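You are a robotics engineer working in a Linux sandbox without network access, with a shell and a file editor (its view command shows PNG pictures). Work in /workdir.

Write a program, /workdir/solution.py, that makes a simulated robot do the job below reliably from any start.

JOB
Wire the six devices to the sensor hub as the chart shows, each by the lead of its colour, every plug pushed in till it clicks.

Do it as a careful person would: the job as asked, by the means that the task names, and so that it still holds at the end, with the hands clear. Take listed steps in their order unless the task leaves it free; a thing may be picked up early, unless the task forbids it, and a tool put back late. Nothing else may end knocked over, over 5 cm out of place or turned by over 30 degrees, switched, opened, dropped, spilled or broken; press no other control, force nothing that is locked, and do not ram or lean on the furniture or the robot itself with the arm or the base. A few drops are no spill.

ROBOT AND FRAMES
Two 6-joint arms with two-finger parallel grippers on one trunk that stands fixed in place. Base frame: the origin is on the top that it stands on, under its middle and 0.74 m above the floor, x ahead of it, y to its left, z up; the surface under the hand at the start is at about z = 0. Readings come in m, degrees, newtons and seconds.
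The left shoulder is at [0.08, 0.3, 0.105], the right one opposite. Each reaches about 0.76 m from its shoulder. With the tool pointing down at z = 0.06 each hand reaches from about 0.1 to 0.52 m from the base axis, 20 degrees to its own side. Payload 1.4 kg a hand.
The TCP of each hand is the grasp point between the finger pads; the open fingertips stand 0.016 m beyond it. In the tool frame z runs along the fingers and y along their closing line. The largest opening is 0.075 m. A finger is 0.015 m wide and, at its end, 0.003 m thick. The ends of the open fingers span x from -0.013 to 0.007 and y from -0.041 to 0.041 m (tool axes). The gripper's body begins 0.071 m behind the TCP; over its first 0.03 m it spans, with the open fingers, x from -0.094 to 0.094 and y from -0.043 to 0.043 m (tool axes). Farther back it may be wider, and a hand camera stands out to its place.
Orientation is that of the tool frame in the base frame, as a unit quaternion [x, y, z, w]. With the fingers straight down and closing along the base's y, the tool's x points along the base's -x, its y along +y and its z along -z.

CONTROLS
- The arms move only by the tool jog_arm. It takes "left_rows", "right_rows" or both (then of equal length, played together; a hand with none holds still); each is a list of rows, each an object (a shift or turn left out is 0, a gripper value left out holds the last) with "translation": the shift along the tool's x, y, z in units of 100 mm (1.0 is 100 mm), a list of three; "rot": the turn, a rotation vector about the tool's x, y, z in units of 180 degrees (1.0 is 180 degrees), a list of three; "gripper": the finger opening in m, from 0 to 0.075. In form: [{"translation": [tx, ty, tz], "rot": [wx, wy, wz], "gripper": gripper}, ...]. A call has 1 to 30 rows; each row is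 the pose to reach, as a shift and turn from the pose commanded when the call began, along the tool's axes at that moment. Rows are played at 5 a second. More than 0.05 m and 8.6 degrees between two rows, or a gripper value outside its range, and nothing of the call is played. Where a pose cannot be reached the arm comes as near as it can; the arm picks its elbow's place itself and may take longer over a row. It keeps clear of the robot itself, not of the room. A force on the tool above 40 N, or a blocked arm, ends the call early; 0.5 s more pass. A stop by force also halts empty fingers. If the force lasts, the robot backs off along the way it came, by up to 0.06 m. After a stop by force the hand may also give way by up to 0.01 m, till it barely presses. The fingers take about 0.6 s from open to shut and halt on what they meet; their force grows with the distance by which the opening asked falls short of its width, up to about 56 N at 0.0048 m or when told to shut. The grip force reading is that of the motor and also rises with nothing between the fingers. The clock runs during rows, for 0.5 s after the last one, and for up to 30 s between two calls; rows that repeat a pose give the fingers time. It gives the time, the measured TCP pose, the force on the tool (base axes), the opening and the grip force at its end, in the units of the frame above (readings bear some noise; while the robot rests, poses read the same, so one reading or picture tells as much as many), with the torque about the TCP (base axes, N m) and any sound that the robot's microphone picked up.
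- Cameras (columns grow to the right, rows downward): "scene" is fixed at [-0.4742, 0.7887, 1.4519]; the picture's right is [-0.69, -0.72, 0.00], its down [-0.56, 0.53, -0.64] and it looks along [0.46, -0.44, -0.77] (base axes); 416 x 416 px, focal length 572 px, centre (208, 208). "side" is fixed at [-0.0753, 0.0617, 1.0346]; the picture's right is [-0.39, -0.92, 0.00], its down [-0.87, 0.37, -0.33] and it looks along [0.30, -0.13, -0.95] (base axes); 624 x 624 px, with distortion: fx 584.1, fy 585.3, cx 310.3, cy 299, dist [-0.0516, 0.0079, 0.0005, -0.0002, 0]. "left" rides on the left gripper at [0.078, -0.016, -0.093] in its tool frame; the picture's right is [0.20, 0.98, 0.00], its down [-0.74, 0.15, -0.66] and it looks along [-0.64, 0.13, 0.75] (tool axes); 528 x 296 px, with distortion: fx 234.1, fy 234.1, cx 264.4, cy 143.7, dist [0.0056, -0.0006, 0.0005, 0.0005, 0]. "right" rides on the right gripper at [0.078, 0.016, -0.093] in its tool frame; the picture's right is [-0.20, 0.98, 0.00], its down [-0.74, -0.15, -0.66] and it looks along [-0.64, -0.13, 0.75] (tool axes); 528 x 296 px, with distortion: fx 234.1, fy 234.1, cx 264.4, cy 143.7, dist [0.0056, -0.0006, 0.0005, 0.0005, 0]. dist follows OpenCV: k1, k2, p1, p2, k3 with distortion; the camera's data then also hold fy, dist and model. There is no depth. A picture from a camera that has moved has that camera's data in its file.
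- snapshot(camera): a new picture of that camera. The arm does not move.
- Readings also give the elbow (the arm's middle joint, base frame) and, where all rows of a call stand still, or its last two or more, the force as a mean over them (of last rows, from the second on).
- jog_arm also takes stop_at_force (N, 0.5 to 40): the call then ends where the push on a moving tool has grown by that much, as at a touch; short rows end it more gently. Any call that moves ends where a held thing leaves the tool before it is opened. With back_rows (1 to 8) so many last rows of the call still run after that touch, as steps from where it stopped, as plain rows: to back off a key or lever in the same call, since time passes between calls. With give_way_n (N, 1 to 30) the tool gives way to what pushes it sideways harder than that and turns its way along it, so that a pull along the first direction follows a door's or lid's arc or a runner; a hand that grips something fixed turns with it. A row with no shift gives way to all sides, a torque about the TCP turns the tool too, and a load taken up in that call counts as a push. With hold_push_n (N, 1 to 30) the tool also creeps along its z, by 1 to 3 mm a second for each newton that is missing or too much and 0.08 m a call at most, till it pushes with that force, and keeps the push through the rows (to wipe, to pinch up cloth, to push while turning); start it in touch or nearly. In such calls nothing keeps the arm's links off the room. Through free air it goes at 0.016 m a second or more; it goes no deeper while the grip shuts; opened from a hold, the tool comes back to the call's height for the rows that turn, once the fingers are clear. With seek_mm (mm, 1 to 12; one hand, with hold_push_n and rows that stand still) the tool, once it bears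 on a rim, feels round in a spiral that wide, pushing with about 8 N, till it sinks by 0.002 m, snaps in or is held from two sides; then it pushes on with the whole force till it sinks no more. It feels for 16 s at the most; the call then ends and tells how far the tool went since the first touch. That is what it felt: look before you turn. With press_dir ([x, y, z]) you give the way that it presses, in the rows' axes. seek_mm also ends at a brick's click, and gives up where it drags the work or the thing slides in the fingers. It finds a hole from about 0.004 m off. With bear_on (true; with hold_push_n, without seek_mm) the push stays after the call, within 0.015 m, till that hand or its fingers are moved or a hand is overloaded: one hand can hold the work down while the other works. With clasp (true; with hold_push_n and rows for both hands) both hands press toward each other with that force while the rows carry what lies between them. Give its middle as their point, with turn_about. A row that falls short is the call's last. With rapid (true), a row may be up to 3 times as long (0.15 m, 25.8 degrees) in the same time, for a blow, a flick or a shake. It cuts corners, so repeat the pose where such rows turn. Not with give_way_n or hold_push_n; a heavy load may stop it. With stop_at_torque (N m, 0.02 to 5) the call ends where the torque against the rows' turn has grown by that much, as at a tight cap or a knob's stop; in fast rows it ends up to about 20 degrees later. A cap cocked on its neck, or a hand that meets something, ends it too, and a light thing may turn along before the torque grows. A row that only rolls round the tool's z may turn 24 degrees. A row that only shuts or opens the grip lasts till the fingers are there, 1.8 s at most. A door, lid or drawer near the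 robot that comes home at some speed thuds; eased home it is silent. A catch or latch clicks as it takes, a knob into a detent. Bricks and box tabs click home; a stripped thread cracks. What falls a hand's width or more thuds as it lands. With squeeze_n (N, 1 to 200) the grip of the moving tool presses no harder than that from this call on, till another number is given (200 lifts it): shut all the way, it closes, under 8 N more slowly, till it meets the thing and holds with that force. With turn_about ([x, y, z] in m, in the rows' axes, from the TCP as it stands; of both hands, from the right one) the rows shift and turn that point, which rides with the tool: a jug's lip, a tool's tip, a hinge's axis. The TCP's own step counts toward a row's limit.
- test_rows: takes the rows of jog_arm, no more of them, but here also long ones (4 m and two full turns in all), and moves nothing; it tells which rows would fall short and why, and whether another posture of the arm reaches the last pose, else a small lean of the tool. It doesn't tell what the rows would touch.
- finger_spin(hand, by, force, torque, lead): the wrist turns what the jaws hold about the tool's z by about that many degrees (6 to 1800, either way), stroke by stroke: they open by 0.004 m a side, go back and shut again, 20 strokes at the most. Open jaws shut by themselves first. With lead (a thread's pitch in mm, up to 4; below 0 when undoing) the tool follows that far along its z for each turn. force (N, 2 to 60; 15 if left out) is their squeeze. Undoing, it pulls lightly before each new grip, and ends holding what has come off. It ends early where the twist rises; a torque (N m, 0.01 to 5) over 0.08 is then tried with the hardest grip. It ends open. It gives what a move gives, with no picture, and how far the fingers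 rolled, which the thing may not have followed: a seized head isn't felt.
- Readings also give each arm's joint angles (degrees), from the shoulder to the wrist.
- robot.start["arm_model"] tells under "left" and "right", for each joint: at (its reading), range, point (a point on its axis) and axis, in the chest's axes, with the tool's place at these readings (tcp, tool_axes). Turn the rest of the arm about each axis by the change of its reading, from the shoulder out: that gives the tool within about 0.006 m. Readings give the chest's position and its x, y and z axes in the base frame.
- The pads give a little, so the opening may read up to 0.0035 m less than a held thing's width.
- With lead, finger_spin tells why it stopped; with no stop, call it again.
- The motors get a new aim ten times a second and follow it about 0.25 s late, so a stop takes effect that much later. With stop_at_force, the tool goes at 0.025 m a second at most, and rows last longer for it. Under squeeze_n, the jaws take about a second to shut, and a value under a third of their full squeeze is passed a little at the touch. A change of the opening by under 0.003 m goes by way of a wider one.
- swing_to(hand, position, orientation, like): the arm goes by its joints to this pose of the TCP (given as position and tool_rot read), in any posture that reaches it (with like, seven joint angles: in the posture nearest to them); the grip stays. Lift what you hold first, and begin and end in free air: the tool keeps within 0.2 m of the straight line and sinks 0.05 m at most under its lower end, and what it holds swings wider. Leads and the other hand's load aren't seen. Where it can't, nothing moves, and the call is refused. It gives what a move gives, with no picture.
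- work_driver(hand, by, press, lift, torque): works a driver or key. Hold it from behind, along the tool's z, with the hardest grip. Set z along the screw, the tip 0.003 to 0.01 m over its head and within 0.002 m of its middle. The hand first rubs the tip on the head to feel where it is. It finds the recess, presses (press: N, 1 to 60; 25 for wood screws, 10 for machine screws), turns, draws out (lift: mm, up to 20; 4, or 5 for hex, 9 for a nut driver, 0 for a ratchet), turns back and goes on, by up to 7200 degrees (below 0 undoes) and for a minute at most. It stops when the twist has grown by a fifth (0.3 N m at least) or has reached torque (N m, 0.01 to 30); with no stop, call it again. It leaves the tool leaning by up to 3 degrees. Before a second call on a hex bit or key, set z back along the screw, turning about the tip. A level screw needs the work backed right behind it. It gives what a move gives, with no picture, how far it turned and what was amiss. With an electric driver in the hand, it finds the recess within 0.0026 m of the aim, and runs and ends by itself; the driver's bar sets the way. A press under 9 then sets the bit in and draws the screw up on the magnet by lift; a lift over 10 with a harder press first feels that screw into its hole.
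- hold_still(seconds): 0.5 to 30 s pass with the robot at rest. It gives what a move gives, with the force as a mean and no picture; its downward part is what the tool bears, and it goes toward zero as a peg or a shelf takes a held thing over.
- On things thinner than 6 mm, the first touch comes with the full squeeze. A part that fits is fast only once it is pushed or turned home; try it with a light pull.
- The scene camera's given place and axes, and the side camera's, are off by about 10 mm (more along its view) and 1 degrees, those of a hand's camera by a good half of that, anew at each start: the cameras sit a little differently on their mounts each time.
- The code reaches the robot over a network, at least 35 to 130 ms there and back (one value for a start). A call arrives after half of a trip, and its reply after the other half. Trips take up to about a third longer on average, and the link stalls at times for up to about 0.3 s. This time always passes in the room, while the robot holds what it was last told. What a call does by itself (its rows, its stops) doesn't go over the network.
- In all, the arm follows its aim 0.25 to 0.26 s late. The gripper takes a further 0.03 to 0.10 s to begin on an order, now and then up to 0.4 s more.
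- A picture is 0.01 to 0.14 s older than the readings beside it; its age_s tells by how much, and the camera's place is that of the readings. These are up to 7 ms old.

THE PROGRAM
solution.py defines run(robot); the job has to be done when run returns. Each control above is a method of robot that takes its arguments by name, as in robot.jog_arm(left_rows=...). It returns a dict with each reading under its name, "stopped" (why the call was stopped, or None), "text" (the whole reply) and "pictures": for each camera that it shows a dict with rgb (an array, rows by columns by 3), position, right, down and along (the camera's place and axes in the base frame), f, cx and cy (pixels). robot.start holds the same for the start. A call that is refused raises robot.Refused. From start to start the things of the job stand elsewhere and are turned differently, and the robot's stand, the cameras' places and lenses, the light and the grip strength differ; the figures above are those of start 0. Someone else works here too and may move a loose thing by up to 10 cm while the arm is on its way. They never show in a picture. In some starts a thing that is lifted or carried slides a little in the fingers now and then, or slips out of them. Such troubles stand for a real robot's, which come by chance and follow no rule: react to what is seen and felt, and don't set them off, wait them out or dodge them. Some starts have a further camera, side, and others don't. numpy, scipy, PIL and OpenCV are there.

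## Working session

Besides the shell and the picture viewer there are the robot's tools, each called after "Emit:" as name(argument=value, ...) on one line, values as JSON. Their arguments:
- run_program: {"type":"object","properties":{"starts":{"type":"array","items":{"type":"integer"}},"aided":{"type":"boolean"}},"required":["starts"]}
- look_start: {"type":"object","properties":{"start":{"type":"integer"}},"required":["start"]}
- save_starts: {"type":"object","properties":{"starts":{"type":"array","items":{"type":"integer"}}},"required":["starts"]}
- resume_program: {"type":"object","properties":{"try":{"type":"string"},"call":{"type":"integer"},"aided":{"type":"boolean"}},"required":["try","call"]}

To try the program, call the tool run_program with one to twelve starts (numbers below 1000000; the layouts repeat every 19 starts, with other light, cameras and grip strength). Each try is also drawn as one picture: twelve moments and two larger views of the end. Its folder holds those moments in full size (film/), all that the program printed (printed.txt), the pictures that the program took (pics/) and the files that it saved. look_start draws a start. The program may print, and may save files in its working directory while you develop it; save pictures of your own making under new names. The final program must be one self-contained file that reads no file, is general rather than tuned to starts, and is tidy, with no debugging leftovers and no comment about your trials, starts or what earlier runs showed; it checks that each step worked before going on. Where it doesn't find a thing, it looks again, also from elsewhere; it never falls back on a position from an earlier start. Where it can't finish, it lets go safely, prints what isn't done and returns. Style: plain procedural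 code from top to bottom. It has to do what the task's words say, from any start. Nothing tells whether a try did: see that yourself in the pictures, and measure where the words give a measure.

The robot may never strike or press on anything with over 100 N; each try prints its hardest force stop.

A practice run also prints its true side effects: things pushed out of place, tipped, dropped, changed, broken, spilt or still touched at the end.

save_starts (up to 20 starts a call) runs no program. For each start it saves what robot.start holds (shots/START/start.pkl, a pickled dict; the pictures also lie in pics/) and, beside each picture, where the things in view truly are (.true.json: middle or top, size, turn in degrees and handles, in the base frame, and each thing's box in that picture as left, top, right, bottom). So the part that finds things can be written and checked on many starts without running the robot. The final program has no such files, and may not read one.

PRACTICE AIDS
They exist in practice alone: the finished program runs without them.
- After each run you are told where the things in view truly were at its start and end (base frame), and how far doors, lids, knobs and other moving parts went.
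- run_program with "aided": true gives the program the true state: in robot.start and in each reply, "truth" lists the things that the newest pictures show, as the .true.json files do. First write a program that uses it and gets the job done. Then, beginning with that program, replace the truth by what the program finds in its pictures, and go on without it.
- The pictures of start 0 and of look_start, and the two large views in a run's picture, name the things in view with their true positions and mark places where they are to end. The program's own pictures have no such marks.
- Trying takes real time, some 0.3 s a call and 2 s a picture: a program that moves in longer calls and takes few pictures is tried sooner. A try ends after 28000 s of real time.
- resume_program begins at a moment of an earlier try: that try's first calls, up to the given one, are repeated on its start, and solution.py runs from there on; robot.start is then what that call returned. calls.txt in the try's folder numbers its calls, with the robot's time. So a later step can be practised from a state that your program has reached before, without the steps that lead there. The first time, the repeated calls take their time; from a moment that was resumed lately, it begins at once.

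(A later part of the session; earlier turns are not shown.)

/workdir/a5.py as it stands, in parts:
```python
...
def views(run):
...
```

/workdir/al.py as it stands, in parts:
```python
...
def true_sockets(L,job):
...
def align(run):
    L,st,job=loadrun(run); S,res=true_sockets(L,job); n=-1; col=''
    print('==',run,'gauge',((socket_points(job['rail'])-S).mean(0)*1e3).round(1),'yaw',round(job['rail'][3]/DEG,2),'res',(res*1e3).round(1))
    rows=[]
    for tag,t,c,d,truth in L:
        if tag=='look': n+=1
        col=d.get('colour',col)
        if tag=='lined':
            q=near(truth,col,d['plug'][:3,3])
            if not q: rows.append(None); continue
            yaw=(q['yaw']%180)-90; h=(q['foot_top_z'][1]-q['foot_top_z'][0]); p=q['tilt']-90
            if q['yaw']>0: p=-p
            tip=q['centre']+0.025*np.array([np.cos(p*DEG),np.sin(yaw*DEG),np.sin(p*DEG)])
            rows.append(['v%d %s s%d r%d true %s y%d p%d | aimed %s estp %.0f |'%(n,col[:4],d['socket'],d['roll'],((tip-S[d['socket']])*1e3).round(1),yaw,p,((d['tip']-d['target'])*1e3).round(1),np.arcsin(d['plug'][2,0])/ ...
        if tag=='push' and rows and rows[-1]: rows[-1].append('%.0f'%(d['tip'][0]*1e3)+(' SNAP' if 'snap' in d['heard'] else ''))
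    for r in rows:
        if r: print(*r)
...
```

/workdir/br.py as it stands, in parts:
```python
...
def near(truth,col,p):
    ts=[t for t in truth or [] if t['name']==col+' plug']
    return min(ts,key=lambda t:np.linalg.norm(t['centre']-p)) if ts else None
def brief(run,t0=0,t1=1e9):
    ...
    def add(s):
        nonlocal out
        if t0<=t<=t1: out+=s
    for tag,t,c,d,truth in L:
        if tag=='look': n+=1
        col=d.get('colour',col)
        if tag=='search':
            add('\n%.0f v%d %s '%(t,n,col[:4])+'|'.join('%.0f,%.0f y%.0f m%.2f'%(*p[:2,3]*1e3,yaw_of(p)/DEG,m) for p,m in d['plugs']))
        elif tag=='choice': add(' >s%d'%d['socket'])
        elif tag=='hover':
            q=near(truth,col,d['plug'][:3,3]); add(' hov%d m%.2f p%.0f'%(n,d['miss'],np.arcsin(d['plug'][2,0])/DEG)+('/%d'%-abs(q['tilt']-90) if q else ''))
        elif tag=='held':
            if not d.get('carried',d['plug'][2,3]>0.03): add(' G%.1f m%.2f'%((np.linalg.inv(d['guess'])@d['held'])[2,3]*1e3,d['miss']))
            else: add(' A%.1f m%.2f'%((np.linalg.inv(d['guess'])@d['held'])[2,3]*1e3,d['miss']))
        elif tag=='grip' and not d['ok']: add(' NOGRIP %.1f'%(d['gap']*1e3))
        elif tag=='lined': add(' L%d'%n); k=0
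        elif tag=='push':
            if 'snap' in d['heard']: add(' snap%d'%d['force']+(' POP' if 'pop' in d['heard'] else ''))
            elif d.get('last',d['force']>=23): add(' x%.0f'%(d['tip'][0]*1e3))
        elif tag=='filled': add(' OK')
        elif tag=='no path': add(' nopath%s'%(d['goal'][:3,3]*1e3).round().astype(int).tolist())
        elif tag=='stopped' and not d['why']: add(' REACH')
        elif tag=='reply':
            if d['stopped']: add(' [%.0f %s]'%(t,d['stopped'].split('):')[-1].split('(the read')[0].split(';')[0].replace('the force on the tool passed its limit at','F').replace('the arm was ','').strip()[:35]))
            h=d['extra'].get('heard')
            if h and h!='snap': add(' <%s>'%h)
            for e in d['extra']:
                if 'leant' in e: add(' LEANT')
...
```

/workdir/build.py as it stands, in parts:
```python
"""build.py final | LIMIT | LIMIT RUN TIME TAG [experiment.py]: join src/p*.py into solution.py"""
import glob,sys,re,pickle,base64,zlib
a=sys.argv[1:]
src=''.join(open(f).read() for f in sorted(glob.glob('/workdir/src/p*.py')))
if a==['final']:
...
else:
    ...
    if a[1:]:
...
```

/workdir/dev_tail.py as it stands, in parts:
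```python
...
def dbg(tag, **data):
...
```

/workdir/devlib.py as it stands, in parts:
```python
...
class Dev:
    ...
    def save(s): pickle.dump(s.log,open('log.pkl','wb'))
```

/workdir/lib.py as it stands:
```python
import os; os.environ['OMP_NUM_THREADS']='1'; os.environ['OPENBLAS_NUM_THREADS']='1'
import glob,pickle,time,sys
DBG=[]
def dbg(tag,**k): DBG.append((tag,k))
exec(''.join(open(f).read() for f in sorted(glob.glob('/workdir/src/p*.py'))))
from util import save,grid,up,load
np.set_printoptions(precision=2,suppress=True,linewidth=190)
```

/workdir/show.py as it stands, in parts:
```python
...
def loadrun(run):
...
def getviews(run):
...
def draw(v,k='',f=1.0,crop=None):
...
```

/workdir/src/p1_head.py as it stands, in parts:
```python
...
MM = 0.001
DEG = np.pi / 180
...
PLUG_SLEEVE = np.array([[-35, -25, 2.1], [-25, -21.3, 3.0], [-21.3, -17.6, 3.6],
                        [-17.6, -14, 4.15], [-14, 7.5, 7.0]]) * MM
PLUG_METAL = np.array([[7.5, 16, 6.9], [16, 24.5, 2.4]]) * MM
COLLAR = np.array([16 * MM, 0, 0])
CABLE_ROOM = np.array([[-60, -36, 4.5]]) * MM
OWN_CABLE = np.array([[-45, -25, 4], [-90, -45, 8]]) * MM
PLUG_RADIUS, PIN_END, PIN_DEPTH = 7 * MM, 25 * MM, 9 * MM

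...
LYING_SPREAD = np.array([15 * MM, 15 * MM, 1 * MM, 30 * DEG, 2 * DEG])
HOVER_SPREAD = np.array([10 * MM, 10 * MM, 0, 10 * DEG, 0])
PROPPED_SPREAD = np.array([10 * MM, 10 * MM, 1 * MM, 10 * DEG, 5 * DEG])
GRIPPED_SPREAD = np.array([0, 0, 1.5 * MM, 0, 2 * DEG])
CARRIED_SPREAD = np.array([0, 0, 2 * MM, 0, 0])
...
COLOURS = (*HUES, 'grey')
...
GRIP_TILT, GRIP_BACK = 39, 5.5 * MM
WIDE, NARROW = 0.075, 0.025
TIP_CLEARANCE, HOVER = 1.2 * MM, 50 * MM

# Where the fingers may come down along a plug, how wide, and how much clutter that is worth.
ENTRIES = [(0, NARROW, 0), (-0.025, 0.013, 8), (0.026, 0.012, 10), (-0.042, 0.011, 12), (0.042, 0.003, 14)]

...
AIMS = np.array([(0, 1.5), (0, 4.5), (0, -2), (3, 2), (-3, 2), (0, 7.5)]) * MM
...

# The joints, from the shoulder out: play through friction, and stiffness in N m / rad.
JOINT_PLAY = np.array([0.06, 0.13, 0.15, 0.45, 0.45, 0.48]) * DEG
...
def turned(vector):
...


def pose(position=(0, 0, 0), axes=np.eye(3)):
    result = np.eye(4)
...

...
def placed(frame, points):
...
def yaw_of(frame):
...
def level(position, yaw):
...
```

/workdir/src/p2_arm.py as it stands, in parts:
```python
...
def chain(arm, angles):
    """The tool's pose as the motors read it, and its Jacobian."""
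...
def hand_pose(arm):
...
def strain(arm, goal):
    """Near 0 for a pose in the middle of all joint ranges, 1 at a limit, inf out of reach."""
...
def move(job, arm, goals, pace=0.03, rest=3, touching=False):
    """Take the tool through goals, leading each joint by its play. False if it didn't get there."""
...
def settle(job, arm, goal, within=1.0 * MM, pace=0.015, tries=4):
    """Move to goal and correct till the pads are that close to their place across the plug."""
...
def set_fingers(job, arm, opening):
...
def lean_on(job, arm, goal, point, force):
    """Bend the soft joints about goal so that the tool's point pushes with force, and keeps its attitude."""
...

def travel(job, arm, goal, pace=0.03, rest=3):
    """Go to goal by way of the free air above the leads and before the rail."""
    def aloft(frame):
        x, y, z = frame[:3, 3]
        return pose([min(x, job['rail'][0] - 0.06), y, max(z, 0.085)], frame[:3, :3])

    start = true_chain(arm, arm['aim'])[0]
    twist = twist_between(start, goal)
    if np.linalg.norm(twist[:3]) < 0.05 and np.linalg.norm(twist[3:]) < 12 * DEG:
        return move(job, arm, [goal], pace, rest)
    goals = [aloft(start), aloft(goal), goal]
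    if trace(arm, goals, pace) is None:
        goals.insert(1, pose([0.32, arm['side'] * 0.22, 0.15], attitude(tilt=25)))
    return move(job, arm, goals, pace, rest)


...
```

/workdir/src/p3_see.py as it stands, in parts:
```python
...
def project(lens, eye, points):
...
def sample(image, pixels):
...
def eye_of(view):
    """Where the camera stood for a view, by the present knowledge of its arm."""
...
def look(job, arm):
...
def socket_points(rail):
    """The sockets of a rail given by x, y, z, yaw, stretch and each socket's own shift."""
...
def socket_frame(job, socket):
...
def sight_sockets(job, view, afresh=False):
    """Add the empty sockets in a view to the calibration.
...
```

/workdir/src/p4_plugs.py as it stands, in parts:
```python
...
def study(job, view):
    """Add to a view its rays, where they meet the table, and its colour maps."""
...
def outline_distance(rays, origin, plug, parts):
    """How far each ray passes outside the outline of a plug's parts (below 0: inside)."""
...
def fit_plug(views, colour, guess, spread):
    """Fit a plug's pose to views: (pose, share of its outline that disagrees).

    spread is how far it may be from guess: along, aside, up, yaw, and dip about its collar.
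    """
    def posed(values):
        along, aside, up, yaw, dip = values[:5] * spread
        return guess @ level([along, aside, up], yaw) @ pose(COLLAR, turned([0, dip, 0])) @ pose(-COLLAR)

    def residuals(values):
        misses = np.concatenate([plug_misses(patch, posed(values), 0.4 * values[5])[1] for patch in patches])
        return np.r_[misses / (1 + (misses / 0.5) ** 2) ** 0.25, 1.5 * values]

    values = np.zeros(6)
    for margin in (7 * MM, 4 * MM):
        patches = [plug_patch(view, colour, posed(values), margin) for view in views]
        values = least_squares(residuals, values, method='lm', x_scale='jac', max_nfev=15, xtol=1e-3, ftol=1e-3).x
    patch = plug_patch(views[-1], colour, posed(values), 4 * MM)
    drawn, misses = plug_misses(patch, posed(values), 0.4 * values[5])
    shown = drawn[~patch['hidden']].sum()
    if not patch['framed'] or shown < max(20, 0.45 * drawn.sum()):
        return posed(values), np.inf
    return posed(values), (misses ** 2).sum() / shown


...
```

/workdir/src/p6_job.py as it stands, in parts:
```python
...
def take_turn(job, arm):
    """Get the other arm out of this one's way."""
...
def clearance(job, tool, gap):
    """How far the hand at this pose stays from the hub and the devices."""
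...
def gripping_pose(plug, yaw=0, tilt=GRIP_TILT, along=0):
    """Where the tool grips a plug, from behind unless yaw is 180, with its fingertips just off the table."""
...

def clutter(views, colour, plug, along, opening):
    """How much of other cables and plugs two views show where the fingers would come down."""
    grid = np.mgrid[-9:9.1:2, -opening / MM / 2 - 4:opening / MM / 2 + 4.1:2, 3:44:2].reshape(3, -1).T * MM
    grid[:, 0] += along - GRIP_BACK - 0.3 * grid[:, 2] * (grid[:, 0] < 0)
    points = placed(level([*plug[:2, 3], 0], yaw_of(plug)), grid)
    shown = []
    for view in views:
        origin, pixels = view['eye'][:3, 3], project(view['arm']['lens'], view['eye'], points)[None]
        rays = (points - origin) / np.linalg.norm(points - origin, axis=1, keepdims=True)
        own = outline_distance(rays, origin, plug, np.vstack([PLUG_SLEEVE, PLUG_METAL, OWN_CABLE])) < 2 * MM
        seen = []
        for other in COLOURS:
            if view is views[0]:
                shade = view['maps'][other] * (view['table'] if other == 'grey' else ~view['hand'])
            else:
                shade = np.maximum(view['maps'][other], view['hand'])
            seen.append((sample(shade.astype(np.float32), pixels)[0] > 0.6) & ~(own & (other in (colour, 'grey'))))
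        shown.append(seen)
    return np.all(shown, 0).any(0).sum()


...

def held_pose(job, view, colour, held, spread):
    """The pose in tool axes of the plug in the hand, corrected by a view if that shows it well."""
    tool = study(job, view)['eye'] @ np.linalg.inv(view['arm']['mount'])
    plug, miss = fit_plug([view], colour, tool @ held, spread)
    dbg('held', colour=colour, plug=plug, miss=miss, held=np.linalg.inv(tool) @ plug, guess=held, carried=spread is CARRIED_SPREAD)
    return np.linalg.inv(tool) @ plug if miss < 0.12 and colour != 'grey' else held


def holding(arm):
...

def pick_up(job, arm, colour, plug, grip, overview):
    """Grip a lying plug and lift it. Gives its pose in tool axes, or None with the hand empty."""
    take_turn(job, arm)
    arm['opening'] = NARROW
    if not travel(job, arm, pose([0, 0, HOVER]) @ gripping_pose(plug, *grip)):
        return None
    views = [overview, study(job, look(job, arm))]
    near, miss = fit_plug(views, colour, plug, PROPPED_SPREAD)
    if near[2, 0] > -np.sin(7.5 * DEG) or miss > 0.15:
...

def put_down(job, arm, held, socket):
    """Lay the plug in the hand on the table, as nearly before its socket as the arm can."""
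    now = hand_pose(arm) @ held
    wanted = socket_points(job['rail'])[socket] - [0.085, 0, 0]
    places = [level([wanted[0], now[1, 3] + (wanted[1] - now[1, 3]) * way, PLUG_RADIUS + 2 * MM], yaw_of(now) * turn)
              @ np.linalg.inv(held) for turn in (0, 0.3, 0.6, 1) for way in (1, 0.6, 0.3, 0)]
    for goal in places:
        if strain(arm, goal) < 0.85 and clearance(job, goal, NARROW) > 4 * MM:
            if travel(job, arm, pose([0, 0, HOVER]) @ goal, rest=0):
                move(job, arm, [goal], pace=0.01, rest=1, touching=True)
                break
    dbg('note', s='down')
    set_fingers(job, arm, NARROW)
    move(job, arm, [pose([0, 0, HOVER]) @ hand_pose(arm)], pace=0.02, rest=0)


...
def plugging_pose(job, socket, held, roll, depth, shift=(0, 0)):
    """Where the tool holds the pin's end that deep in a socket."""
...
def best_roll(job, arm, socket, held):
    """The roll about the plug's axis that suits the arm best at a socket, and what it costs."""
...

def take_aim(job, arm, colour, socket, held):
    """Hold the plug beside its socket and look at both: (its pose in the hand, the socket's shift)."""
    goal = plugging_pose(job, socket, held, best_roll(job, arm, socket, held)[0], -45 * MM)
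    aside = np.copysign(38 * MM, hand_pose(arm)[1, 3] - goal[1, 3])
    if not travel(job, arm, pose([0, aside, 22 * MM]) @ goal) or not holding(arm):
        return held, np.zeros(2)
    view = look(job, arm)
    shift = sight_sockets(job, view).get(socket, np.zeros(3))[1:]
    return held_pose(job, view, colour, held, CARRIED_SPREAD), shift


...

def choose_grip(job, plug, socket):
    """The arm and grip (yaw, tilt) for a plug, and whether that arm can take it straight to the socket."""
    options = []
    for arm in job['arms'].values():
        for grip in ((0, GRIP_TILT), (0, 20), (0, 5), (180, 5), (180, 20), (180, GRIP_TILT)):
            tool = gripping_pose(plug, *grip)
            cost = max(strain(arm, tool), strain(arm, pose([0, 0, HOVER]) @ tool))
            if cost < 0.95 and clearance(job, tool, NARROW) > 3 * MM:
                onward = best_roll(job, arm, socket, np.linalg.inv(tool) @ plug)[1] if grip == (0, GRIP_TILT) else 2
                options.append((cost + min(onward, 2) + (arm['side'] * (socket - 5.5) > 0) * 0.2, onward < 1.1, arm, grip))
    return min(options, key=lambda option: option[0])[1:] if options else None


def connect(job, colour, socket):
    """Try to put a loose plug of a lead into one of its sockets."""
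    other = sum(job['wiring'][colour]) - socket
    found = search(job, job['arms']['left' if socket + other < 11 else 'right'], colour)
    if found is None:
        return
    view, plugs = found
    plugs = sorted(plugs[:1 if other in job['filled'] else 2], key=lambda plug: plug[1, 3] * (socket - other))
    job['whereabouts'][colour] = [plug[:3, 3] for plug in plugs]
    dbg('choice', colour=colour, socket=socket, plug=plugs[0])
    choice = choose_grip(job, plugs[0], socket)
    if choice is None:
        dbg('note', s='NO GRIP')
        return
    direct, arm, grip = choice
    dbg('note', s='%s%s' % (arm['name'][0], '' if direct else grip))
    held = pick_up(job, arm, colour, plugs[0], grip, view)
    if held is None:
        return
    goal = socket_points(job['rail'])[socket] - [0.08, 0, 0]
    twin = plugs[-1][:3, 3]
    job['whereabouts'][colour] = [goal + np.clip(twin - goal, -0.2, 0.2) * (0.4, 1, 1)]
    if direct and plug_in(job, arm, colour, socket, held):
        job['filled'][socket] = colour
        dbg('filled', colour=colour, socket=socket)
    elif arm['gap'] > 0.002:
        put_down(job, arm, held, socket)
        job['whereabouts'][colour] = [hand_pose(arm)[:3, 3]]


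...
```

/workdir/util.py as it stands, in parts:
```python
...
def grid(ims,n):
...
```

```bash
cd /workdir; cat > al4.py <<'EOF'
"""al4.py RUNS: believed minus true plug centre (along, aside, up in the plug's frame) at each stage"""
from al import *
def chain_(run):
    L,st,job=loadrun(run); S,res=true_sockets(L,job); col=''; out=''; first=False
    print('==',run,'gauge',((socket_points(job['rail'])-S).mean(0)*1e3).round(1))
    def e(T):
        q=near(truth,col,T[:3,3])
        if not q or np.linalg.norm(q['centre']-T[:3,3])>0.04: return '-'
        return '%.0f,%.0f,%.0f'%tuple((T[:3,3]-q['centre'])@T[:3,:3]*1e3)
    for tag,t,c,d,truth in L:
        col=d.get('colour',col)
        if col=='purple': continue
        if tag=='hover': out='%.0f %s y%.0f over %s hov %s'%(t,col[:4],yaw_of(d['plug'])/DEG,e(d['guess']),e(d['plug'])); first=True
        if tag=='note' and d['s'][0]=='E': out+=' '+d['s'].split('>')[1]
        if tag=='held' and first: out+=' %s %s>%s'%('A' if d['carried'] else 'G',e(d['plug']@np.linalg.inv(d['held'])@d['guess']),e(d['plug']))
        if tag=='lined' and first: print(out,'L',e(d['plug']),'s%d'%d['socket'],((socket_points(job['rail'])-S)[d['socket']]*1e3).round(0)); first=False
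for r in sys.argv[1:]: chain_(r)
EOF
python3 al4.py 014_start1 014_start8 014_start0 014_start2 014_start13
```

```text
== 014_start1 gauge [-4.7  0.7  0.6]
58 grey y21 over 1,6,-0 hov -0,7,2 0 G -0,8,0>0,8,-0 A -0,5,-0>-0,5,-3 L 0,5,-2 s0 [0. 2. 1.]
474 yell y15 over -2,3,0 hov -1,4,0 0 G -1,4,1>-1,4,1 A 0,2,0>0,2,2 L 0,2,-1 s1 [-1.  2.  1.]
512 gree y-32 over -8,-6,-0 hov -5,-3,0 0 G -12,-5,-1>-12,-5,1 A -14,-3,1>-14,-3,0 L -13,-1,-1 s10 [-8. -2.  1.]
559 blue y-11 over -7,-2,-0 hov -7,-0,0 0 G -8,-1,-1>-8,-1,1 A -5,3,-0>-5,3,0 L -5,3,0 s5 [-4.  1.  1.]
594 oran y-12 over -1,2,-0 hov 1,3,0 0 G -5,3,0>-5,3,1 A -6,2,1>-6,2,0 L -7,0,-0 s6 [-5.  1.  1.]
657 grey y-41 over -2,-1,-0 hov -3,0,0 26 G -1,0,1>-1,0,-3 A -1,2,0>-1,2,-2 L -2,1,-0 s4 [-4.  1.  1.]
== 014_start8 gauge [-4.6  2.   0.5]
58 grey y30 over 1,6,-0 hov 6,6,0 0 G 6,11,1>6,11,4 A 9,1,-2>9,1,-0 L 9,1,-5 s0 [-5.  3.  1.]
144 grey y11 over 0,1,-0 hov 7,6,0 0 G 4,4,1>4,4,1 A 5,3,-1>5,3,-1 L 4,2,-2 s0 [-5.  3.  1.]
219 grey y9 over -0,2,-0 hov 5,5,0 0 G 2,3,1>2,3,-0 A 5,1,1>5,1,-1 L 4,1,-1 s0 [-5.  3.  1.]
366 yell y-2 over -5,2,0 hov -3,2,0 0 G -2,3,1>-2,3,1 A -0,2,1>-0,2,1 L -0,3,0 s1 [-5.  3.  1.]
446 blue y-3 over -11,3,0 hov 8,9,0 26 G -10,1,1>-10,1,-0 A -7,3,1>-7,3,2 L -7,2,0 s5 [-5.  2.  1.]
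483 oran y-25 over -3,2,-0 hov 2,3,0 0 G 3,3,1>3,3,2 A 5,2,1>5,2,-0 L 5,3,-2 s6 [-5.  2.  1.]
608 oran y-29 over -6,1,-0 hov -1,1,0 0 G -2,1,1>-2,1,1 A 1,2,1>1,2,2 L 0,1,0 s6 [-5.  2.  1.]
670 grey y5 over -2,1,-3 hov 3,3,-3 0 G 2,3,-2>2,3,-1 A 3,2,-2>3,2,-2 L 0,1,-4 s4 [-5.  2.  1.]
== 014_start0 gauge [ 1.  -4.3  0.4]
58 grey y2 over -0,-6,-0 hov 0,-5,0 0 G -2,-5,-0>-2,-5,-0 A -2,-4,1>-2,-4,2 L -2,-3,1 s0 [-0. -2.  0.]
123 yell y1 over 1,-4,0 hov 1,-5,0 0 G 1,-4,-0>1,-4,-0 A -0,-4,1>-0,-4,1 L -0,-3,0 s1 [-0. -3.  0.]
155 gree y21 over 2,-7,-0 hov 2,-8,0 0 G 3,-7,-0>3,-7,-0 A 6,-5,0>6,-5,0 L 4,-5,-0 s10 [ 2. -6.  0.]
188 blue y-32 over 4,-1,-0 hov 7,-3,0 0 G 7,-5,0>7,-5,0 A 6,-4,-2>6,-4,-3 L 5,-3,-3 s5 [ 1. -4.  0.]
301 grey y-39 over 3,-4,-0 hov 2,-2,0 0 G 1,-2,0>1,-2,2 A -1,-5,1>-1,-5,-3 L -1,-4,1 s4 [ 1. -5.  0.]
531 blue y-71 over 5,0,-0 hov 7,-1,0 0 G 5,-1,-1>5,-1,-0 A 1,-6,0>1,-6,0 L 1,-5,-3 s9 [ 2. -6.  0.]
618 yell y-46 over 4,-3,-0 hov 3,-1,0 26 G 0,-0,0>0,-0,-0 A -2,-6,0>-2,-6,-0 L -2,-4,-1 s3 [ 1. -4.  0.]
654 gree y-7 over 2,-5,-0 hov 4,-6,0 0 G 4,-5,-0>4,-5,-0 A 4,-5,1>4,-5,1 L 2,-5,-0 s8 [ 1. -5.  0.]
767 gree y-11 over 3,-4,-0 hov 4,-4,0 0 G 4,-4,-2>4,-4,-2 A 4,-6,-1>4,-6,-2 L 4,-5,-2 s8 [ 1. -5.  0.]
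== 014_start2 gauge [-1.5 -0.6  0.4]
56 grey y21 over -2,0,-0 hov -0,0,0 0 G 0,0,-1>0,0,2 A 3,-1,-2>3,-1,-1 L 3,-1,-2 s0 [-2.  1.  0.]
159 grey y-40 over -0,-0,-3 hov 4,2,-3 0 G 4,-1,-1>4,-1,-2 A 4,-1,-0>4,-1,-4 L 3,-0,-2 s0 [-2.  1.  0.]
265 grey y-25 over -1,-1,-3 hov 4,2,-3 0 G 2,-1,-2>2,-1,-3 A 2,-1,-2>2,-1,-6 L 2,-1,-3 s0 [-2.  1.  0.]
404 yell y61 over -3,1,0 hov -1,0,0 0 G -3,0,-1>-3,0,1 A -0,1,0>-0,1,-1 L 0,0,2 s1 [-2.  1.  0.]
528 blue y-26 over -2,-1,-0 hov 2,-1,0 0 G -3,1,-0>-3,1,0 A -2,0,-0>-2,0,1 L -3,1,-1 s5 [-2. -1.  0.]
561 oran y4 over -2,1,0 hov 2,2,0 42 G -1,-0,0>-1,-0,2 A 1,-0,0>1,-0,0 L 0,-0,-1 s6 [-1. -1.  0.]
601 grey y4 over -2,-4,-2 hov -4,1,-2 26 G 6,-2,-3>6,-2,-3 A 9,-0,-2>9,-0,2 L 8,1,-4 s4 [-2. -1.  0.]
716 grey y-20 over -3,-0,-0 hov -2,-1,0 0 G -4,0,0>-4,0,2 A -2,-1,0>-2,-1,-0 L -4,-1,-1 s4 [-2. -1.  0.]
== 014_start13 gauge [0.6 3.7 0.3]
62 grey y-5 over 1,5,-0 hov 4,6,0 0 G 4,7,-1>4,7,-0 A 4,5,-0>4,5,-0 L 4,6,0 s0 [4. 4. 0.]
129 yell y-1 over 0,4,0 hov 5,6,0 0 G 6,6,-1>6,6,0 A 7,6,-0>7,6,1 L 6,4,-0 s1 [4. 5. 0.]
207 blue y30 over -0,2,-0 hov 1,1,0 0 G -1,3,-1>-1,3,0 A 0,4,1>0,4,1 L 1,4,0 s5 [1. 3. 0.]
244 oran y23 over 4,3,-0 hov 6,3,0 0 G 6,1,-3>6,1,0 A 4,4,-0>4,4,-0 L 3,4,-1 s6 [0. 3. 0.]
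281 grey y-92 over -3,4,-2 hov 8,9,-2 0 G 5,8,-2>5,8,-2 A 9,4,-2>9,4,-2 L 10,6,-2 s4 [1. 3. 0.]
379 blue y-46 over -4,3,-2 hov -1,4,-2 0 G -2,5,-2>-2,5,-1 A 1,4,-0>1,4,1 L 1,6,1 s9 [-1.  3.  0.]
415 oran y60 over 7,-2,-0 hov 4,0,0 26 G 8,0,-1>8,0,-2 A 13,6,0>13,6,-1 L 13,5,-1 s2 [3. 4. 0.]
522 oran y27 over 6,3,-1 hov 6,2,-1 26 G 8,1,-2>8,1,-0 A 10,5,-0>10,5,-1 L 9,4,-1 s2 [3. 4. 0.]
592 yell y-64 over -4,4,0 hov 1,6,0 0 G -1,6,-1>-1,6,-0 A 5,5,-1>5,5,-0 L 4,5,-1 s3 [2. 4. 0.]
721 gree y7 over -2,5,-0 hov -1,3,0 0 G -3,4,-1>-3,4,-0 A -3,3,0>-3,3,1 L -3,4,-1 s10 [-2.  3.  0.]
749 gree y-3 over -2,3,-0 hov 0,5,0 0 G -0,5,-0>-0,5,-1 A 1,5,0>1,5,-1 L 0,5,-1 s8 [-0.  4.  0.]
```

```bash
cd /workdir
cat > t7.py <<'EOF'
from show import *
import glob
rows=[]
for run in sorted(glob.glob('runs/014*'))+['runs/013_start1','runs/013_start6']:
  run=run[5:]; V,job=getviews(run)
  for k,v in enumerate(V):
    for tag,d in v['fits']:
        if tag!='hover' or d['colour']=='purple': continue
        col=d['colour']; vs=[study(dict(rail=u['rail']),u) for u in (V[k-1],v)]
        ts=[t for t in v['truth'] if t['name']==col+' plug']
        if not ts: continue
        q=min(ts,key=lambda t:np.linalg.norm(t['centre']-d['guess'][:3,3]))
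        if np.linalg.norm(q['centre']-d['guess'][:3,3])>0.02: continue
        g=level([*d['guess'][:2,3],PLUG_RADIUS],yaw_of(d['guess']))
        p1,m1=fit_plug(vs[1:],col,g,np.array([10*MM,10*MM,0,10*DEG,8*DEG]))
        p2,m2=fit_plug(vs,col,g,PROPPED_SPREAD)
        rows.append((run,k,col,-abs(q['tilt']-90),np.arcsin(p1[2,0])/DEG,m1,np.arcsin(p2[2,0])/DEG,m2))
pickle.dump(rows,open('t7.pkl','wb'))
for grey in (0,1):
  R=[r for r in rows if (r[2]=='grey')==grey]
  F=np.array([r[4:] for r in R if r[3]>-3]); print('grey',grey,'flat n',len(F),'hover-only',np.percentile(F[:,0],[0,10,50,90,100]).round(),'two',np.percentile(F[:,2],[0,10,50,90,100]).round())
  for r in R:
    if r[3]<=-3: print('  ',r[0],r[1],r[2],r[3],'| %.0f m%.2f | %.0f m%.2f'%r[4:])
EOF
python3 t7.py
```

```text
grey 0 flat n 74 hover-only [-8. -3. -2.  1.  5.] two [-8. -5. -1.  2.  6.]
   014_start13 59 blue -7 | -9 m0.01 | -5 m0.02
   014_start13 75 orange -4 | -3 m0.02 | 2 m0.03
   014_start6 90 orange -16 | -17 m0.02 | -16 m0.02
   013_start1 53 orange -9 | -1 m0.08 | -9 m0.05
   013_start6 70 blue -10 | 5 m0.01 | 2 m0.02
   013_start6 74 blue -4 | 2 m0.17 | -9 m0.15
grey 1 flat n 17 hover-only [-8. -5. -3.  2.  5.] two [-9. -8. -4.  1.  8.]
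   014_start13 47 grey -6 | 0 m0.15 | 7 m0.38
   014_start2 26 grey -13 | 6 m0.04 | 5 m0.05
   014_start2 37 grey -15 | 5 m0.08 | 1 m0.10
   014_start2 76 grey -9 | 3 m0.41 | -6 m0.48
   014_start6 15 grey -4 | 1 m0.07 | 2 m0.08
   014_start8 80 grey -15 | 5 m0.03 | -5 m0.07
   014_start8 91 grey -18 | 8 m0.04 | 1 m0.10
```

```bash
cd /workdir; cat > t8.py <<'EOF'
from show import *
ims=[]
for run,k in (('014_start2',26),('014_start2',37),('014_start8',80),('014_start8',91),('013_start6',70),('014_start6',90)):
    V,job=getviews(run); v=V[k]; d=[d for tag,d in v['fits'] if tag=='hover'][0]
    q=min([t for t in v['truth'] if t['name']==d['colour']+' plug'],key=lambda t:np.linalg.norm(t['centre']-d['guess'][:3,3])); print(q['centre'],q['yaw'],q['tilt'])
    for u in (V[k-1],v):
        c=project(u['arm']['lens'],eye_of(u),d['plug'][:3,3]).round().astype(int); u['fits']=[]
        x0=np.clip(c[0]-60,0,528-120); y0=np.clip(c[1]-55,0,296-90)
        ims.append(draw(u,k,2,(x0,y0,x0+120,y0+90)))
save('t',grid(ims,4))
EOF
python3 t8.py
```

```text
[0.407, 0.324, 0.01] -88.0 103
[0.405, 0.324, 0.01] -36.0 105
[0.371, 0.333, 0.01] -80.0 105
[0.386, 0.009, 0.011] -122.0 108
[0.379, -0.18, 0.009] -120.0 100
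[0.41, 0.173, 0.011] -40.0 74
```

View /workdir/v/t.png

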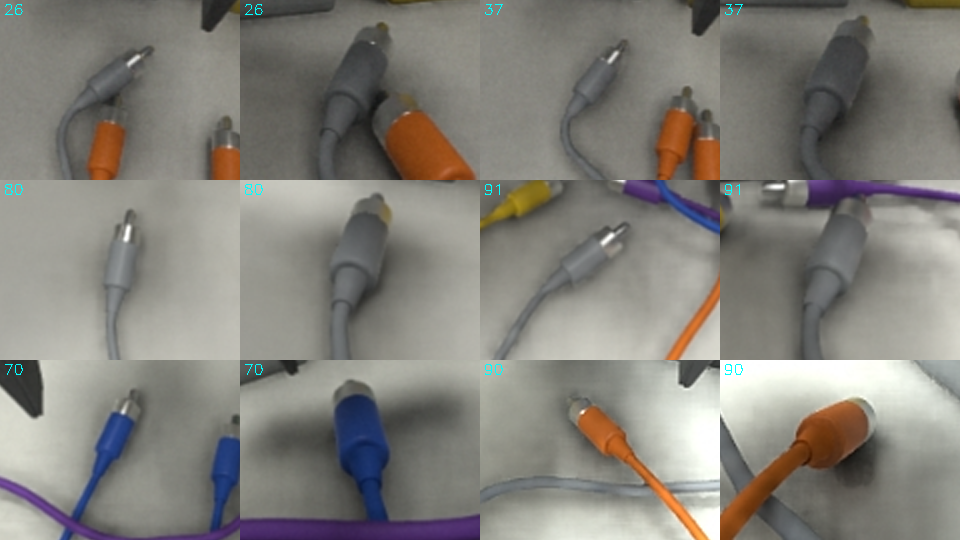

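```bash
cd /workdir; python3 - <<'EOF'
p='src/p4_plugs.py'; s=open(p).read()
s=s.replace('''        return guess @ level([along, aside, up], yaw) @ pose(COLLAR, turned([0, dip, 0])) @ pose(-COLLAR)
''','''        rise = PLUG_FOOT * (np.hypot(dip, DEG) - DEG)
        return guess @ level([along, aside, up + rise], yaw) @ pose(axes=turned([0, dip, 0]))
''').replace("yaw, and dip about its collar.","yaw, and dip about one of its ends.")
open(p,'w').write(s)
p='src/p1_head.py'; s=open(p).read()
s=s.replace("COLLAR = np.array([16 * MM, 0, 0])\n","").replace("PLUG_RADIUS, PIN_END, PIN_DEPTH = 7 * MM, 25 * MM, 9 * MM","PLUG_RADIUS, PLUG_FOOT, PIN_END, PIN_DEPTH = 7 * MM, 15 * MM, 25 * MM, 9 * MM")
open(p,'w').write(s)
s=open('t7.py').read()
s=s.replace("-abs(q['tilt']-90)","(q['tilt']-90)*(-1 if abs((q['yaw']+90-yaw_of(g)/DEG+180)%360-180)>90 else 1)").replace("r[3]>-3","abs(r[3])<3").replace("r[3]<=-3","abs(r[3])>=3")
s=s.replace("p2,m2=fit_plug(vs,col,g,PROPPED_SPREAD)","p2,m2=fit_plug(vs,col,g,np.array([10*MM,10*MM,0,10*DEG,8*DEG]))")
open('t7.py','w').write(s)
EOF
python3 t7.py
```

```text
grey 0 flat n 74 hover-only [-7. -3. -2.  0. 14.] two [-11.  -7.  -1.   3.  12.]
   014_start13 59 blue -7 | -9 m0.01 | -5 m0.03
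   014_start13 75 orange -4 | -3 m0.02 | 0 m0.03
   014_start6 90 orange -16 | -17 m0.02 | -17 m0.02
   013_start1 53 orange -9 | 2 m0.09 | -12 m0.05
   013_start6 70 blue 10 | 6 m0.01 | 9 m0.02
   013_start6 74 blue -4 | 0 m0.17 | -12 m0.14
grey 1 flat n 17 hover-only [-10.  -6.  -3.  -1.  -0.] two [-13. -10.  -4.   1.   7.]
   014_start13 47 grey -6 | -2 m0.16 | 1 m0.41
   014_start2 26 grey 13 | 5 m0.04 | 6 m0.05
   014_start2 37 grey 15 | 5 m0.09 | 7 m0.11
   014_start2 76 grey 9 | 9 m0.37 | 6 m0.52
   014_start6 15 grey -4 | -1 m0.07 | 0 m0.08
   014_start8 80 grey 15 | 5 m0.03 | -8 m0.09
   014_start8 91 grey 18 | 10 m0.03 | 12 m0.07
```

```bash
cd /workdir; python3 show.py 014_start8 v 40 43 50 56; python3 - <<'EOF'
from br import *
L,st,job=loadrun('014_start8')
for tag,t,c,d,truth in L:
    if tag=='move' and 333<t<362: print('%.0f'%t,(d['goal'][:3,3]*1e3).round(),[(q['name'][:2],(np.array(q['centre'][:2])*1e3).astype(int).tolist()) for q in truth if q['name'][:4] in('blue','gree','purp') and 'plug' in q['name']])
EOF
```

```text
333 [ 410. -135.   26.] [('bl', [391, -184]), ('bl', [379, -245]), ('gr', [330, -313]), ('gr', [312, -375])]
335 [ 410. -135.   18.] [('bl', [391, -184]), ('bl', [379, -245]), ('gr', [330, -313]), ('gr', [312, -375])]
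338 [ 410. -135.   68.] [('bl', [391, -185]), ('bl', [379, -245]), ('gr', [330, -313]), ('gr', [312, -375])]
341 [ 385. -373.   68.] [('bl', [394, -299]), ('bl', [382, -314]), ('gr', [330, -313]), ('gr', [312, -375])]
343 [ 408. -412.   47.] [('bl', [406, -326]), ('bl', [392, -342]), ('gr', [331, -345]), ('gr', [312, -375])]
345 [ 423. -412.   47.] [('bl', [416, -343]), ('bl', [399, -357]), ('gr', [330, -351]), ('gr', [312, -375])]
346 [ 423. -412.   47.] [('bl', [415, -343]), ('bl', [399, -357]), ('gr', [330, -351]), ('gr', [312, -375])]
347 [ 423. -412.   47.] [('bl', [415, -343]), ('bl', [399, -357]), ('gr', [330, -351]), ('gr', [312, -375])]
349 [ 431. -412.   47.] [('bl', [419, -345]), ('bl', [399, -359]), ('gr', [330, -352]), ('gr', [312, -375])]
357 [ 413. -413.   78.] [('bl', [422, -361]), ('bl', [399, -371]), ('gr', [327, -358]), ('gr', [312, -375])]
359 [ 270. -380.  200.] [('bl', [422, -361]), ('bl', [399, -371]), ('gr', [327, -358]), ('gr', [312, -375])]
```

View /workdir/v/t.png

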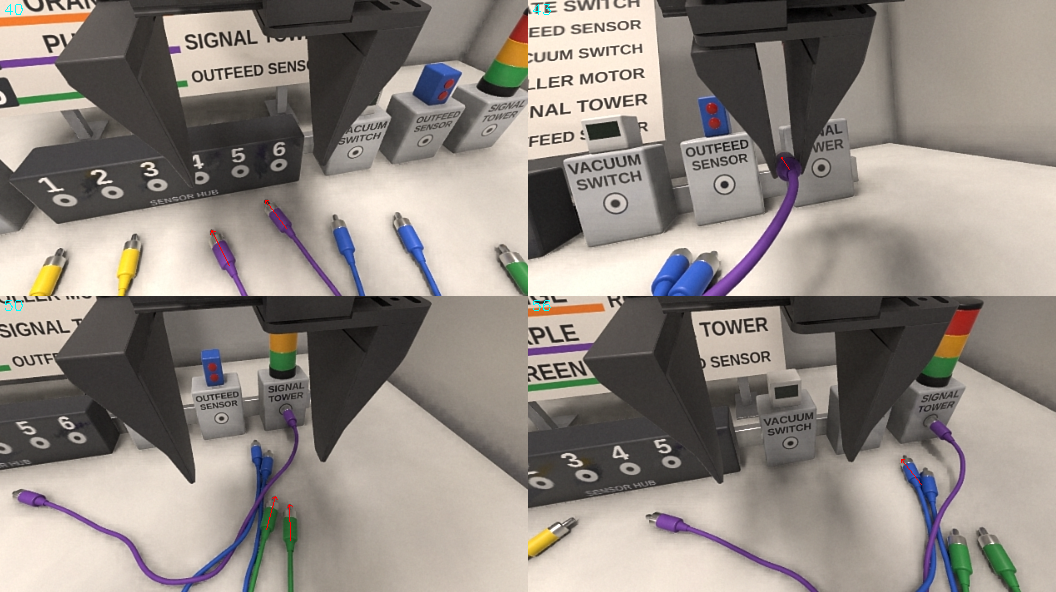

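```bash
cd /workdir; python3 - <<'EOF'
p='src/p6_job.py'; s=open(p).read()
def between(a,b): return s[s.index(a):s.index(b)]
s=s.replace(between("def clutter(","def held_pose("),'''def clutter(views, poses, colour, along, opening):
    """How much of other cables and plugs is where the fingers would come down.

    The views are one from above and one from behind, each with the plug's pose in it.
    """
    grid = np.mgrid[-9:9.1:2, -opening / MM / 2 - 4:opening / MM / 2 + 4.1:2, 3:44:2].reshape(3, -1).T * MM
    grid[:, 0] += along - GRIP_BACK - 0.3 * grid[:, 2] * (grid[:, 0] < 0)
    shown = []
    for view, plug in zip(views, poses):
        points, origin = placed(level([*plug[:2, 3], 0], yaw_of(plug)), grid), view['eye'][:3, 3]
        pixels = project(view['arm']['lens'], view['eye'], points)[None]
        rays = (points - origin) / np.linalg.norm(points - origin, axis=1, keepdims=True)
        own = outline_distance(rays, origin, plug, np.vstack([PLUG_SLEEVE, PLUG_METAL, OWN_CABLE])) < 2.5 * MM
        seen = []
        for other in COLOURS:
            if view is views[0]:
                shade = view['maps'][other] * (view['table'] if other == 'grey' else ~view['hand'])
            else:
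                shade = np.maximum(view['maps'][other], view['hand'])
            seen.append((sample(shade.astype(np.float32), pixels)[0] > 0.6) & ~(own & (other in (colour, 'grey'))))
        shown.append(seen)
    return np.all(shown, 0).any(0).sum()


def choose_entry(job, arm, views, poses, colour, grip):
    """Where along a plug the fingers come down, and how wide, so as to catch no other cable."""
    costs = {}
    for along, opening, bother in ENTRIES:
        tool = gripping_pose(poses[0], *grip, along)
        if along == 0 or (clearance(job, tool, opening) > 4 * MM and strain(arm, tool) < 0.95):
            costs[along, opening] = bother + clutter(views, poses, colour, along, opening)
    dbg('note', s='E' + ','.join('%d' % cost for cost in costs.values()) + '>%.0f' % (min(costs, key=costs.get)[0] / MM))
    return min(costs, key=costs.get)


''')
s=s.replace(between("def pick_up(","def put_down("),'''def refined(plug, near):
    """A lying plug by two fits. The one from above knows its place along, the near one the rest."""
    pitch = np.arcsin(near[2, 0]) + 2 * DEG
    pitch *= abs(pitch) > 6 * DEG
    flat = level([*near[:2, 3], PLUG_RADIUS + PLUG_FOOT * abs(pitch)], yaw_of(near))
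    return flat @ pose([(plug - flat)[:3, 3] @ flat[:3, 0], 0, 0], turned([0, -pitch, 0]))


def close_on(job, arm, plug, grip, along, opening):
    """Come down at along from a plug's middle, slide to the middle and shut the fingers on it."""
    entry, goal = gripping_pose(plug, *grip, along), gripping_pose(plug, *grip)
    arm['opening'] = opening
    if not move(job, arm, [pose([0, 0, HOVER]) @ entry, pose([0, 0, 9 * MM]) @ entry], pace=0.012, rest=2):
        return
    if along:
        move(job, arm, [pose([0, 0, 3 * MM]) @ entry], pace=0.005, rest=0, touching=True)
        set_fingers(job, arm, NARROW)
        move(job, arm, [pose([0, 0, 4 * MM]) @ goal], pace=0.006, rest=2)
    for lift in (0, 1.5 * MM, 3 * MM):
        move(job, arm, [pose([0, 0, lift]) @ goal], pace=0.005, rest=1, touching=True)
        if np.linalg.norm((hand_pose(arm) - goal)[:3, 3]) > 7 * MM or set_fingers(job, arm, 0):
            return
        arm['opening'] = NARROW


def pick_up(job, arm, colour, plug, grip, overview):
    """Grip a lying plug and lift it. Gives its pose in tool axes, or None with the hand empty."""
    take_turn(job, arm)
    arm['opening'] = NARROW
    if not travel(job, arm, pose([0, 0, HOVER]) @ gripping_pose(plug, *grip)):
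        return None
    view, held = study(job, look(job, arm)), None
    near, miss = fit_plug([view], colour, level([*plug[:2, 3], PLUG_RADIUS], yaw_of(plug)), HOVER_SPREAD)
    dbg('hover', colour=colour, plug=near, miss=miss, guess=plug)
    if 0.5 < miss < np.inf or (miss < 0.2 and np.linalg.norm((near - plug)[:3, 3]) > 0.018):
        return None
    along, opening = choose_entry(job, arm, (overview, view), (plug, near if miss < 0.3 else plug), colour, grip)
    plug = refined(plug, near) if miss < 0.12 else plug
    close_on(job, arm, plug, grip, along, opening)
    if holding(arm):
        held = np.linalg.inv(gripping_pose(plug, *grip)) @ plug
        held[[0, 2], 3] = (np.linalg.inv(hand_pose(arm)) @ plug)[[0, 2], 3]
        held = held_pose(job, look(job, arm), colour, held, GRIPPED_SPREAD)
    dbg('grip', gap=arm['gap'], ok=held is not None, held=held, arm=arm['name'], colour=colour)
    if held is None:
        set_fingers(job, arm, NARROW)
    drawn = pose([0, 0, 3 * MM]) @ gripping_pose(plug, *grip, along - 0.025 if along < 0 and held is not None else 0)
    move(job, arm, [drawn, pose([0, 0, HOVER]) @ drawn], pace=0.015, rest=0)
    return held


''')
s=s.replace(between("def take_aim(","def choose_grip("),'''def take_aim(job, arm, colour, socket, held, height):
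    """Hold the plug beside its socket and look at both: (its pose in the hand, the socket's shift)."""
    goal = plugging_pose(job, socket, held, best_roll(job, arm, socket, held)[0], -45 * MM)
    aside = np.copysign(38 * MM, hand_pose(arm)[1, 3] - goal[1, 3])
    if not travel(job, arm, pose([0, aside, 22 * MM]) @ goal, height=height) or not holding(arm):
        return held, np.zeros(2)
    view = look(job, arm)
    shift = sight_sockets(job, view).get(socket, np.zeros(3))[1:]
    return held_pose(job, view, colour, held, CARRIED_SPREAD), shift


def push_home(job, arm, socket, held, shift, face):
    """Line the plug up, feel for the socket from just before depth face, and push till it clicks.

    Gives None if it clicked. If not, it draws back and gives the depth where the pin met the face.
    """
    def at(depth):
        return plugging_pose(job, socket, held, roll, depth, shift)

    def pin_depth():
        return (placed(hand_pose(arm), pin) - frame[:3, 3]) @ frame[:3, 0]

    roll, frame = best_roll(job, arm, socket, held)[0], socket_frame(job, socket)
    pin, before = placed(held, [PIN_END, 0, 0]), at(face - 22 * MM)
    if not (move(job, arm, [pose([0, 0, 12 * MM]) @ before, before], pace=0.015, rest=0)
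            and settle(job, arm, at(face - 8 * MM)) and holding(arm)):
        return face
    dbg('extra', n=look(job, arm) and 0)
    dbg('lined', socket=socket, tip=placed(hand_pose(arm), pin), target=frame[:3, 3], plug=hand_pose(arm) @ held, roll=roll)
    job['heard'], slack = '', face - 8 * MM - pin_depth()
    for depth in face + np.arange(1, 23, 3) * MM:
        going = move(job, arm, [at(depth)], pace=0.004, rest=1, touching=True)
        dbg('step', depth=depth, read=pin_depth(), tip=placed(hand_pose(arm), pin) - frame[:3, 3])
        if not going or depth - pin_depth() > max(slack, 0) + 2.5 * MM:
            break
    face = pin_depth()
    for force, least in PUSHES:
        if not going or 'snap' in job['heard'] or pin_depth() < face + least:
            break
        going = lean_on(job, arm, at(pin_depth() + 2 * MM), pin, frame[:3, 0] * force)
        dbg('push', force=force, tip=placed(hand_pose(arm), pin) - frame[:3, 3], heard=job['heard'], last=False)
    lean_on(job, arm, pose(-3 * MM * frame[:3, 0]) @ hand_pose(arm), pin, np.zeros(3))
    dbg('pushed', heard=job['heard'])
    if 'snap' in job['heard'] and 'pop' not in job['heard']:
        return None
    move(job, arm, [at(face - 20 * MM)], pace=0.008, rest=0, touching=True)
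    return np.clip(face - 2 * MM, -6 * MM, 12 * MM)


def plug_in(job, arm, colour, socket, held, height):
    """Seat the plug in the hand in a socket and let go of it. False with the plug still held, or lost."""
    face = 0
    for k, step in enumerate(AIMS):
        if k % 3 == 0:
            held, shift = take_aim(job, arm, colour, socket, held, LOW if k else height)
        if not holding(arm):
            break
        face = push_home(job, arm, socket, held, shift + step, face)
        if face is None:
            set_fingers(job, arm, 0.022)
            move(job, arm, [hand_pose(arm) @ pose([0, 0, -0.04])], pace=0.012, rest=0)
            return True
    return False


''')
s=s.replace("if direct and plug_in(job, arm, colour, socket, held):","if direct and plug_in(job, arm, colour, socket, held, LOW if other in job['filled'] else HIGH):")
open(p,'w').write(s)

p='src/p2_arm.py'; s=open(p).read()
s=s.replace("def travel(job, arm, goal, pace=0.03, rest=3):","def travel(job, arm, goal, pace=0.03, rest=3, height=LOW):").replace("max(z, 0.085)","max(z, height)")
open(p,'w').write(s)

p='src/p1_head.py'; s=open(p).read()
s=s.replace('''HOVER_SPREAD = np.array([10 * MM, 10 * MM, 0, 10 * DEG, 0])
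PROPPED_SPREAD = np.array([10 * MM, 10 * MM, 1 * MM, 10 * DEG, 5 * DEG])
''','''HOVER_SPREAD = np.array([10 * MM, 10 * MM, 0, 10 * DEG, 8 * DEG])
''')
s=s.replace("TIP_CLEARANCE, HOVER = 1.2 * MM, 50 * MM","TIP_CLEARANCE, HOVER, LOW, HIGH = 1.2 * MM, 50 * MM, 0.085, 0.17")
s=s.replace(between("AIMS = ","# The joints, from"),'''AIMS = np.array([(0, 1), (0, -4), (0, 6), (3.5, 1), (-3.5, 1), (0, -8)]) * MM
# The stages of a push: newtons, and how far the pin must have gone in before.
PUSHES = [(9, 0), (16, 0), (19, 5.5 * MM), (22, 7 * MM)]

''')
s=s.replace("(-0.025, 0.013, 8), (0.026, 0.012, 10), (-0.042, 0.011, 12), (0.042, 0.003, 14)]","(-0.025, 0.013, 18), (0.026, 0.012, 15), (-0.042, 0.011, 25), (0.042, 0.003, 22)]")
open(p,'w').write(s)

s=open('br.py').read()
s=s.replace('''            if 'snap' in d['heard']: add(' snap%d'%d['force']+(' POP' if 'pop' in d['heard'] else ''))
            elif d.get('last',d['force']>=23): add(' x%.0f'%(d['tip'][0]*1e3))
''','''            add(('/' if k else ':%.0f/'%(rd*1e3))+'%.0f'%(d['tip'][0]*1e3)); k=1
        elif tag=='step': rd=d['read']
        elif tag=='pushed' and 'pop' in d['heard']: add(' POP')
''').replace("'/%d'%-abs(q['tilt']-90)","'/%d'%((q['tilt']-90)*(-1 if abs((q['yaw']+90-yaw_of(d['plug'])/DEG+180)%360-180)>90 else 1))")
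open('br.py','w').write(s)
s=open('al.py').read()
s=s.replace("        if tag=='push' and rows","        if tag=='step' and rows and rows[-1]: rows[-1].append('s%.1f,%.1f'%(d['read']*1e3,d['tip'][2]*1e3))\n        if tag=='push' and rows").replace("if not q: rows","if not q or col=='purple': rows")
open('al.py','w').write(s)
EOF
python3 build.py 600
```

```text
1141 lines
```

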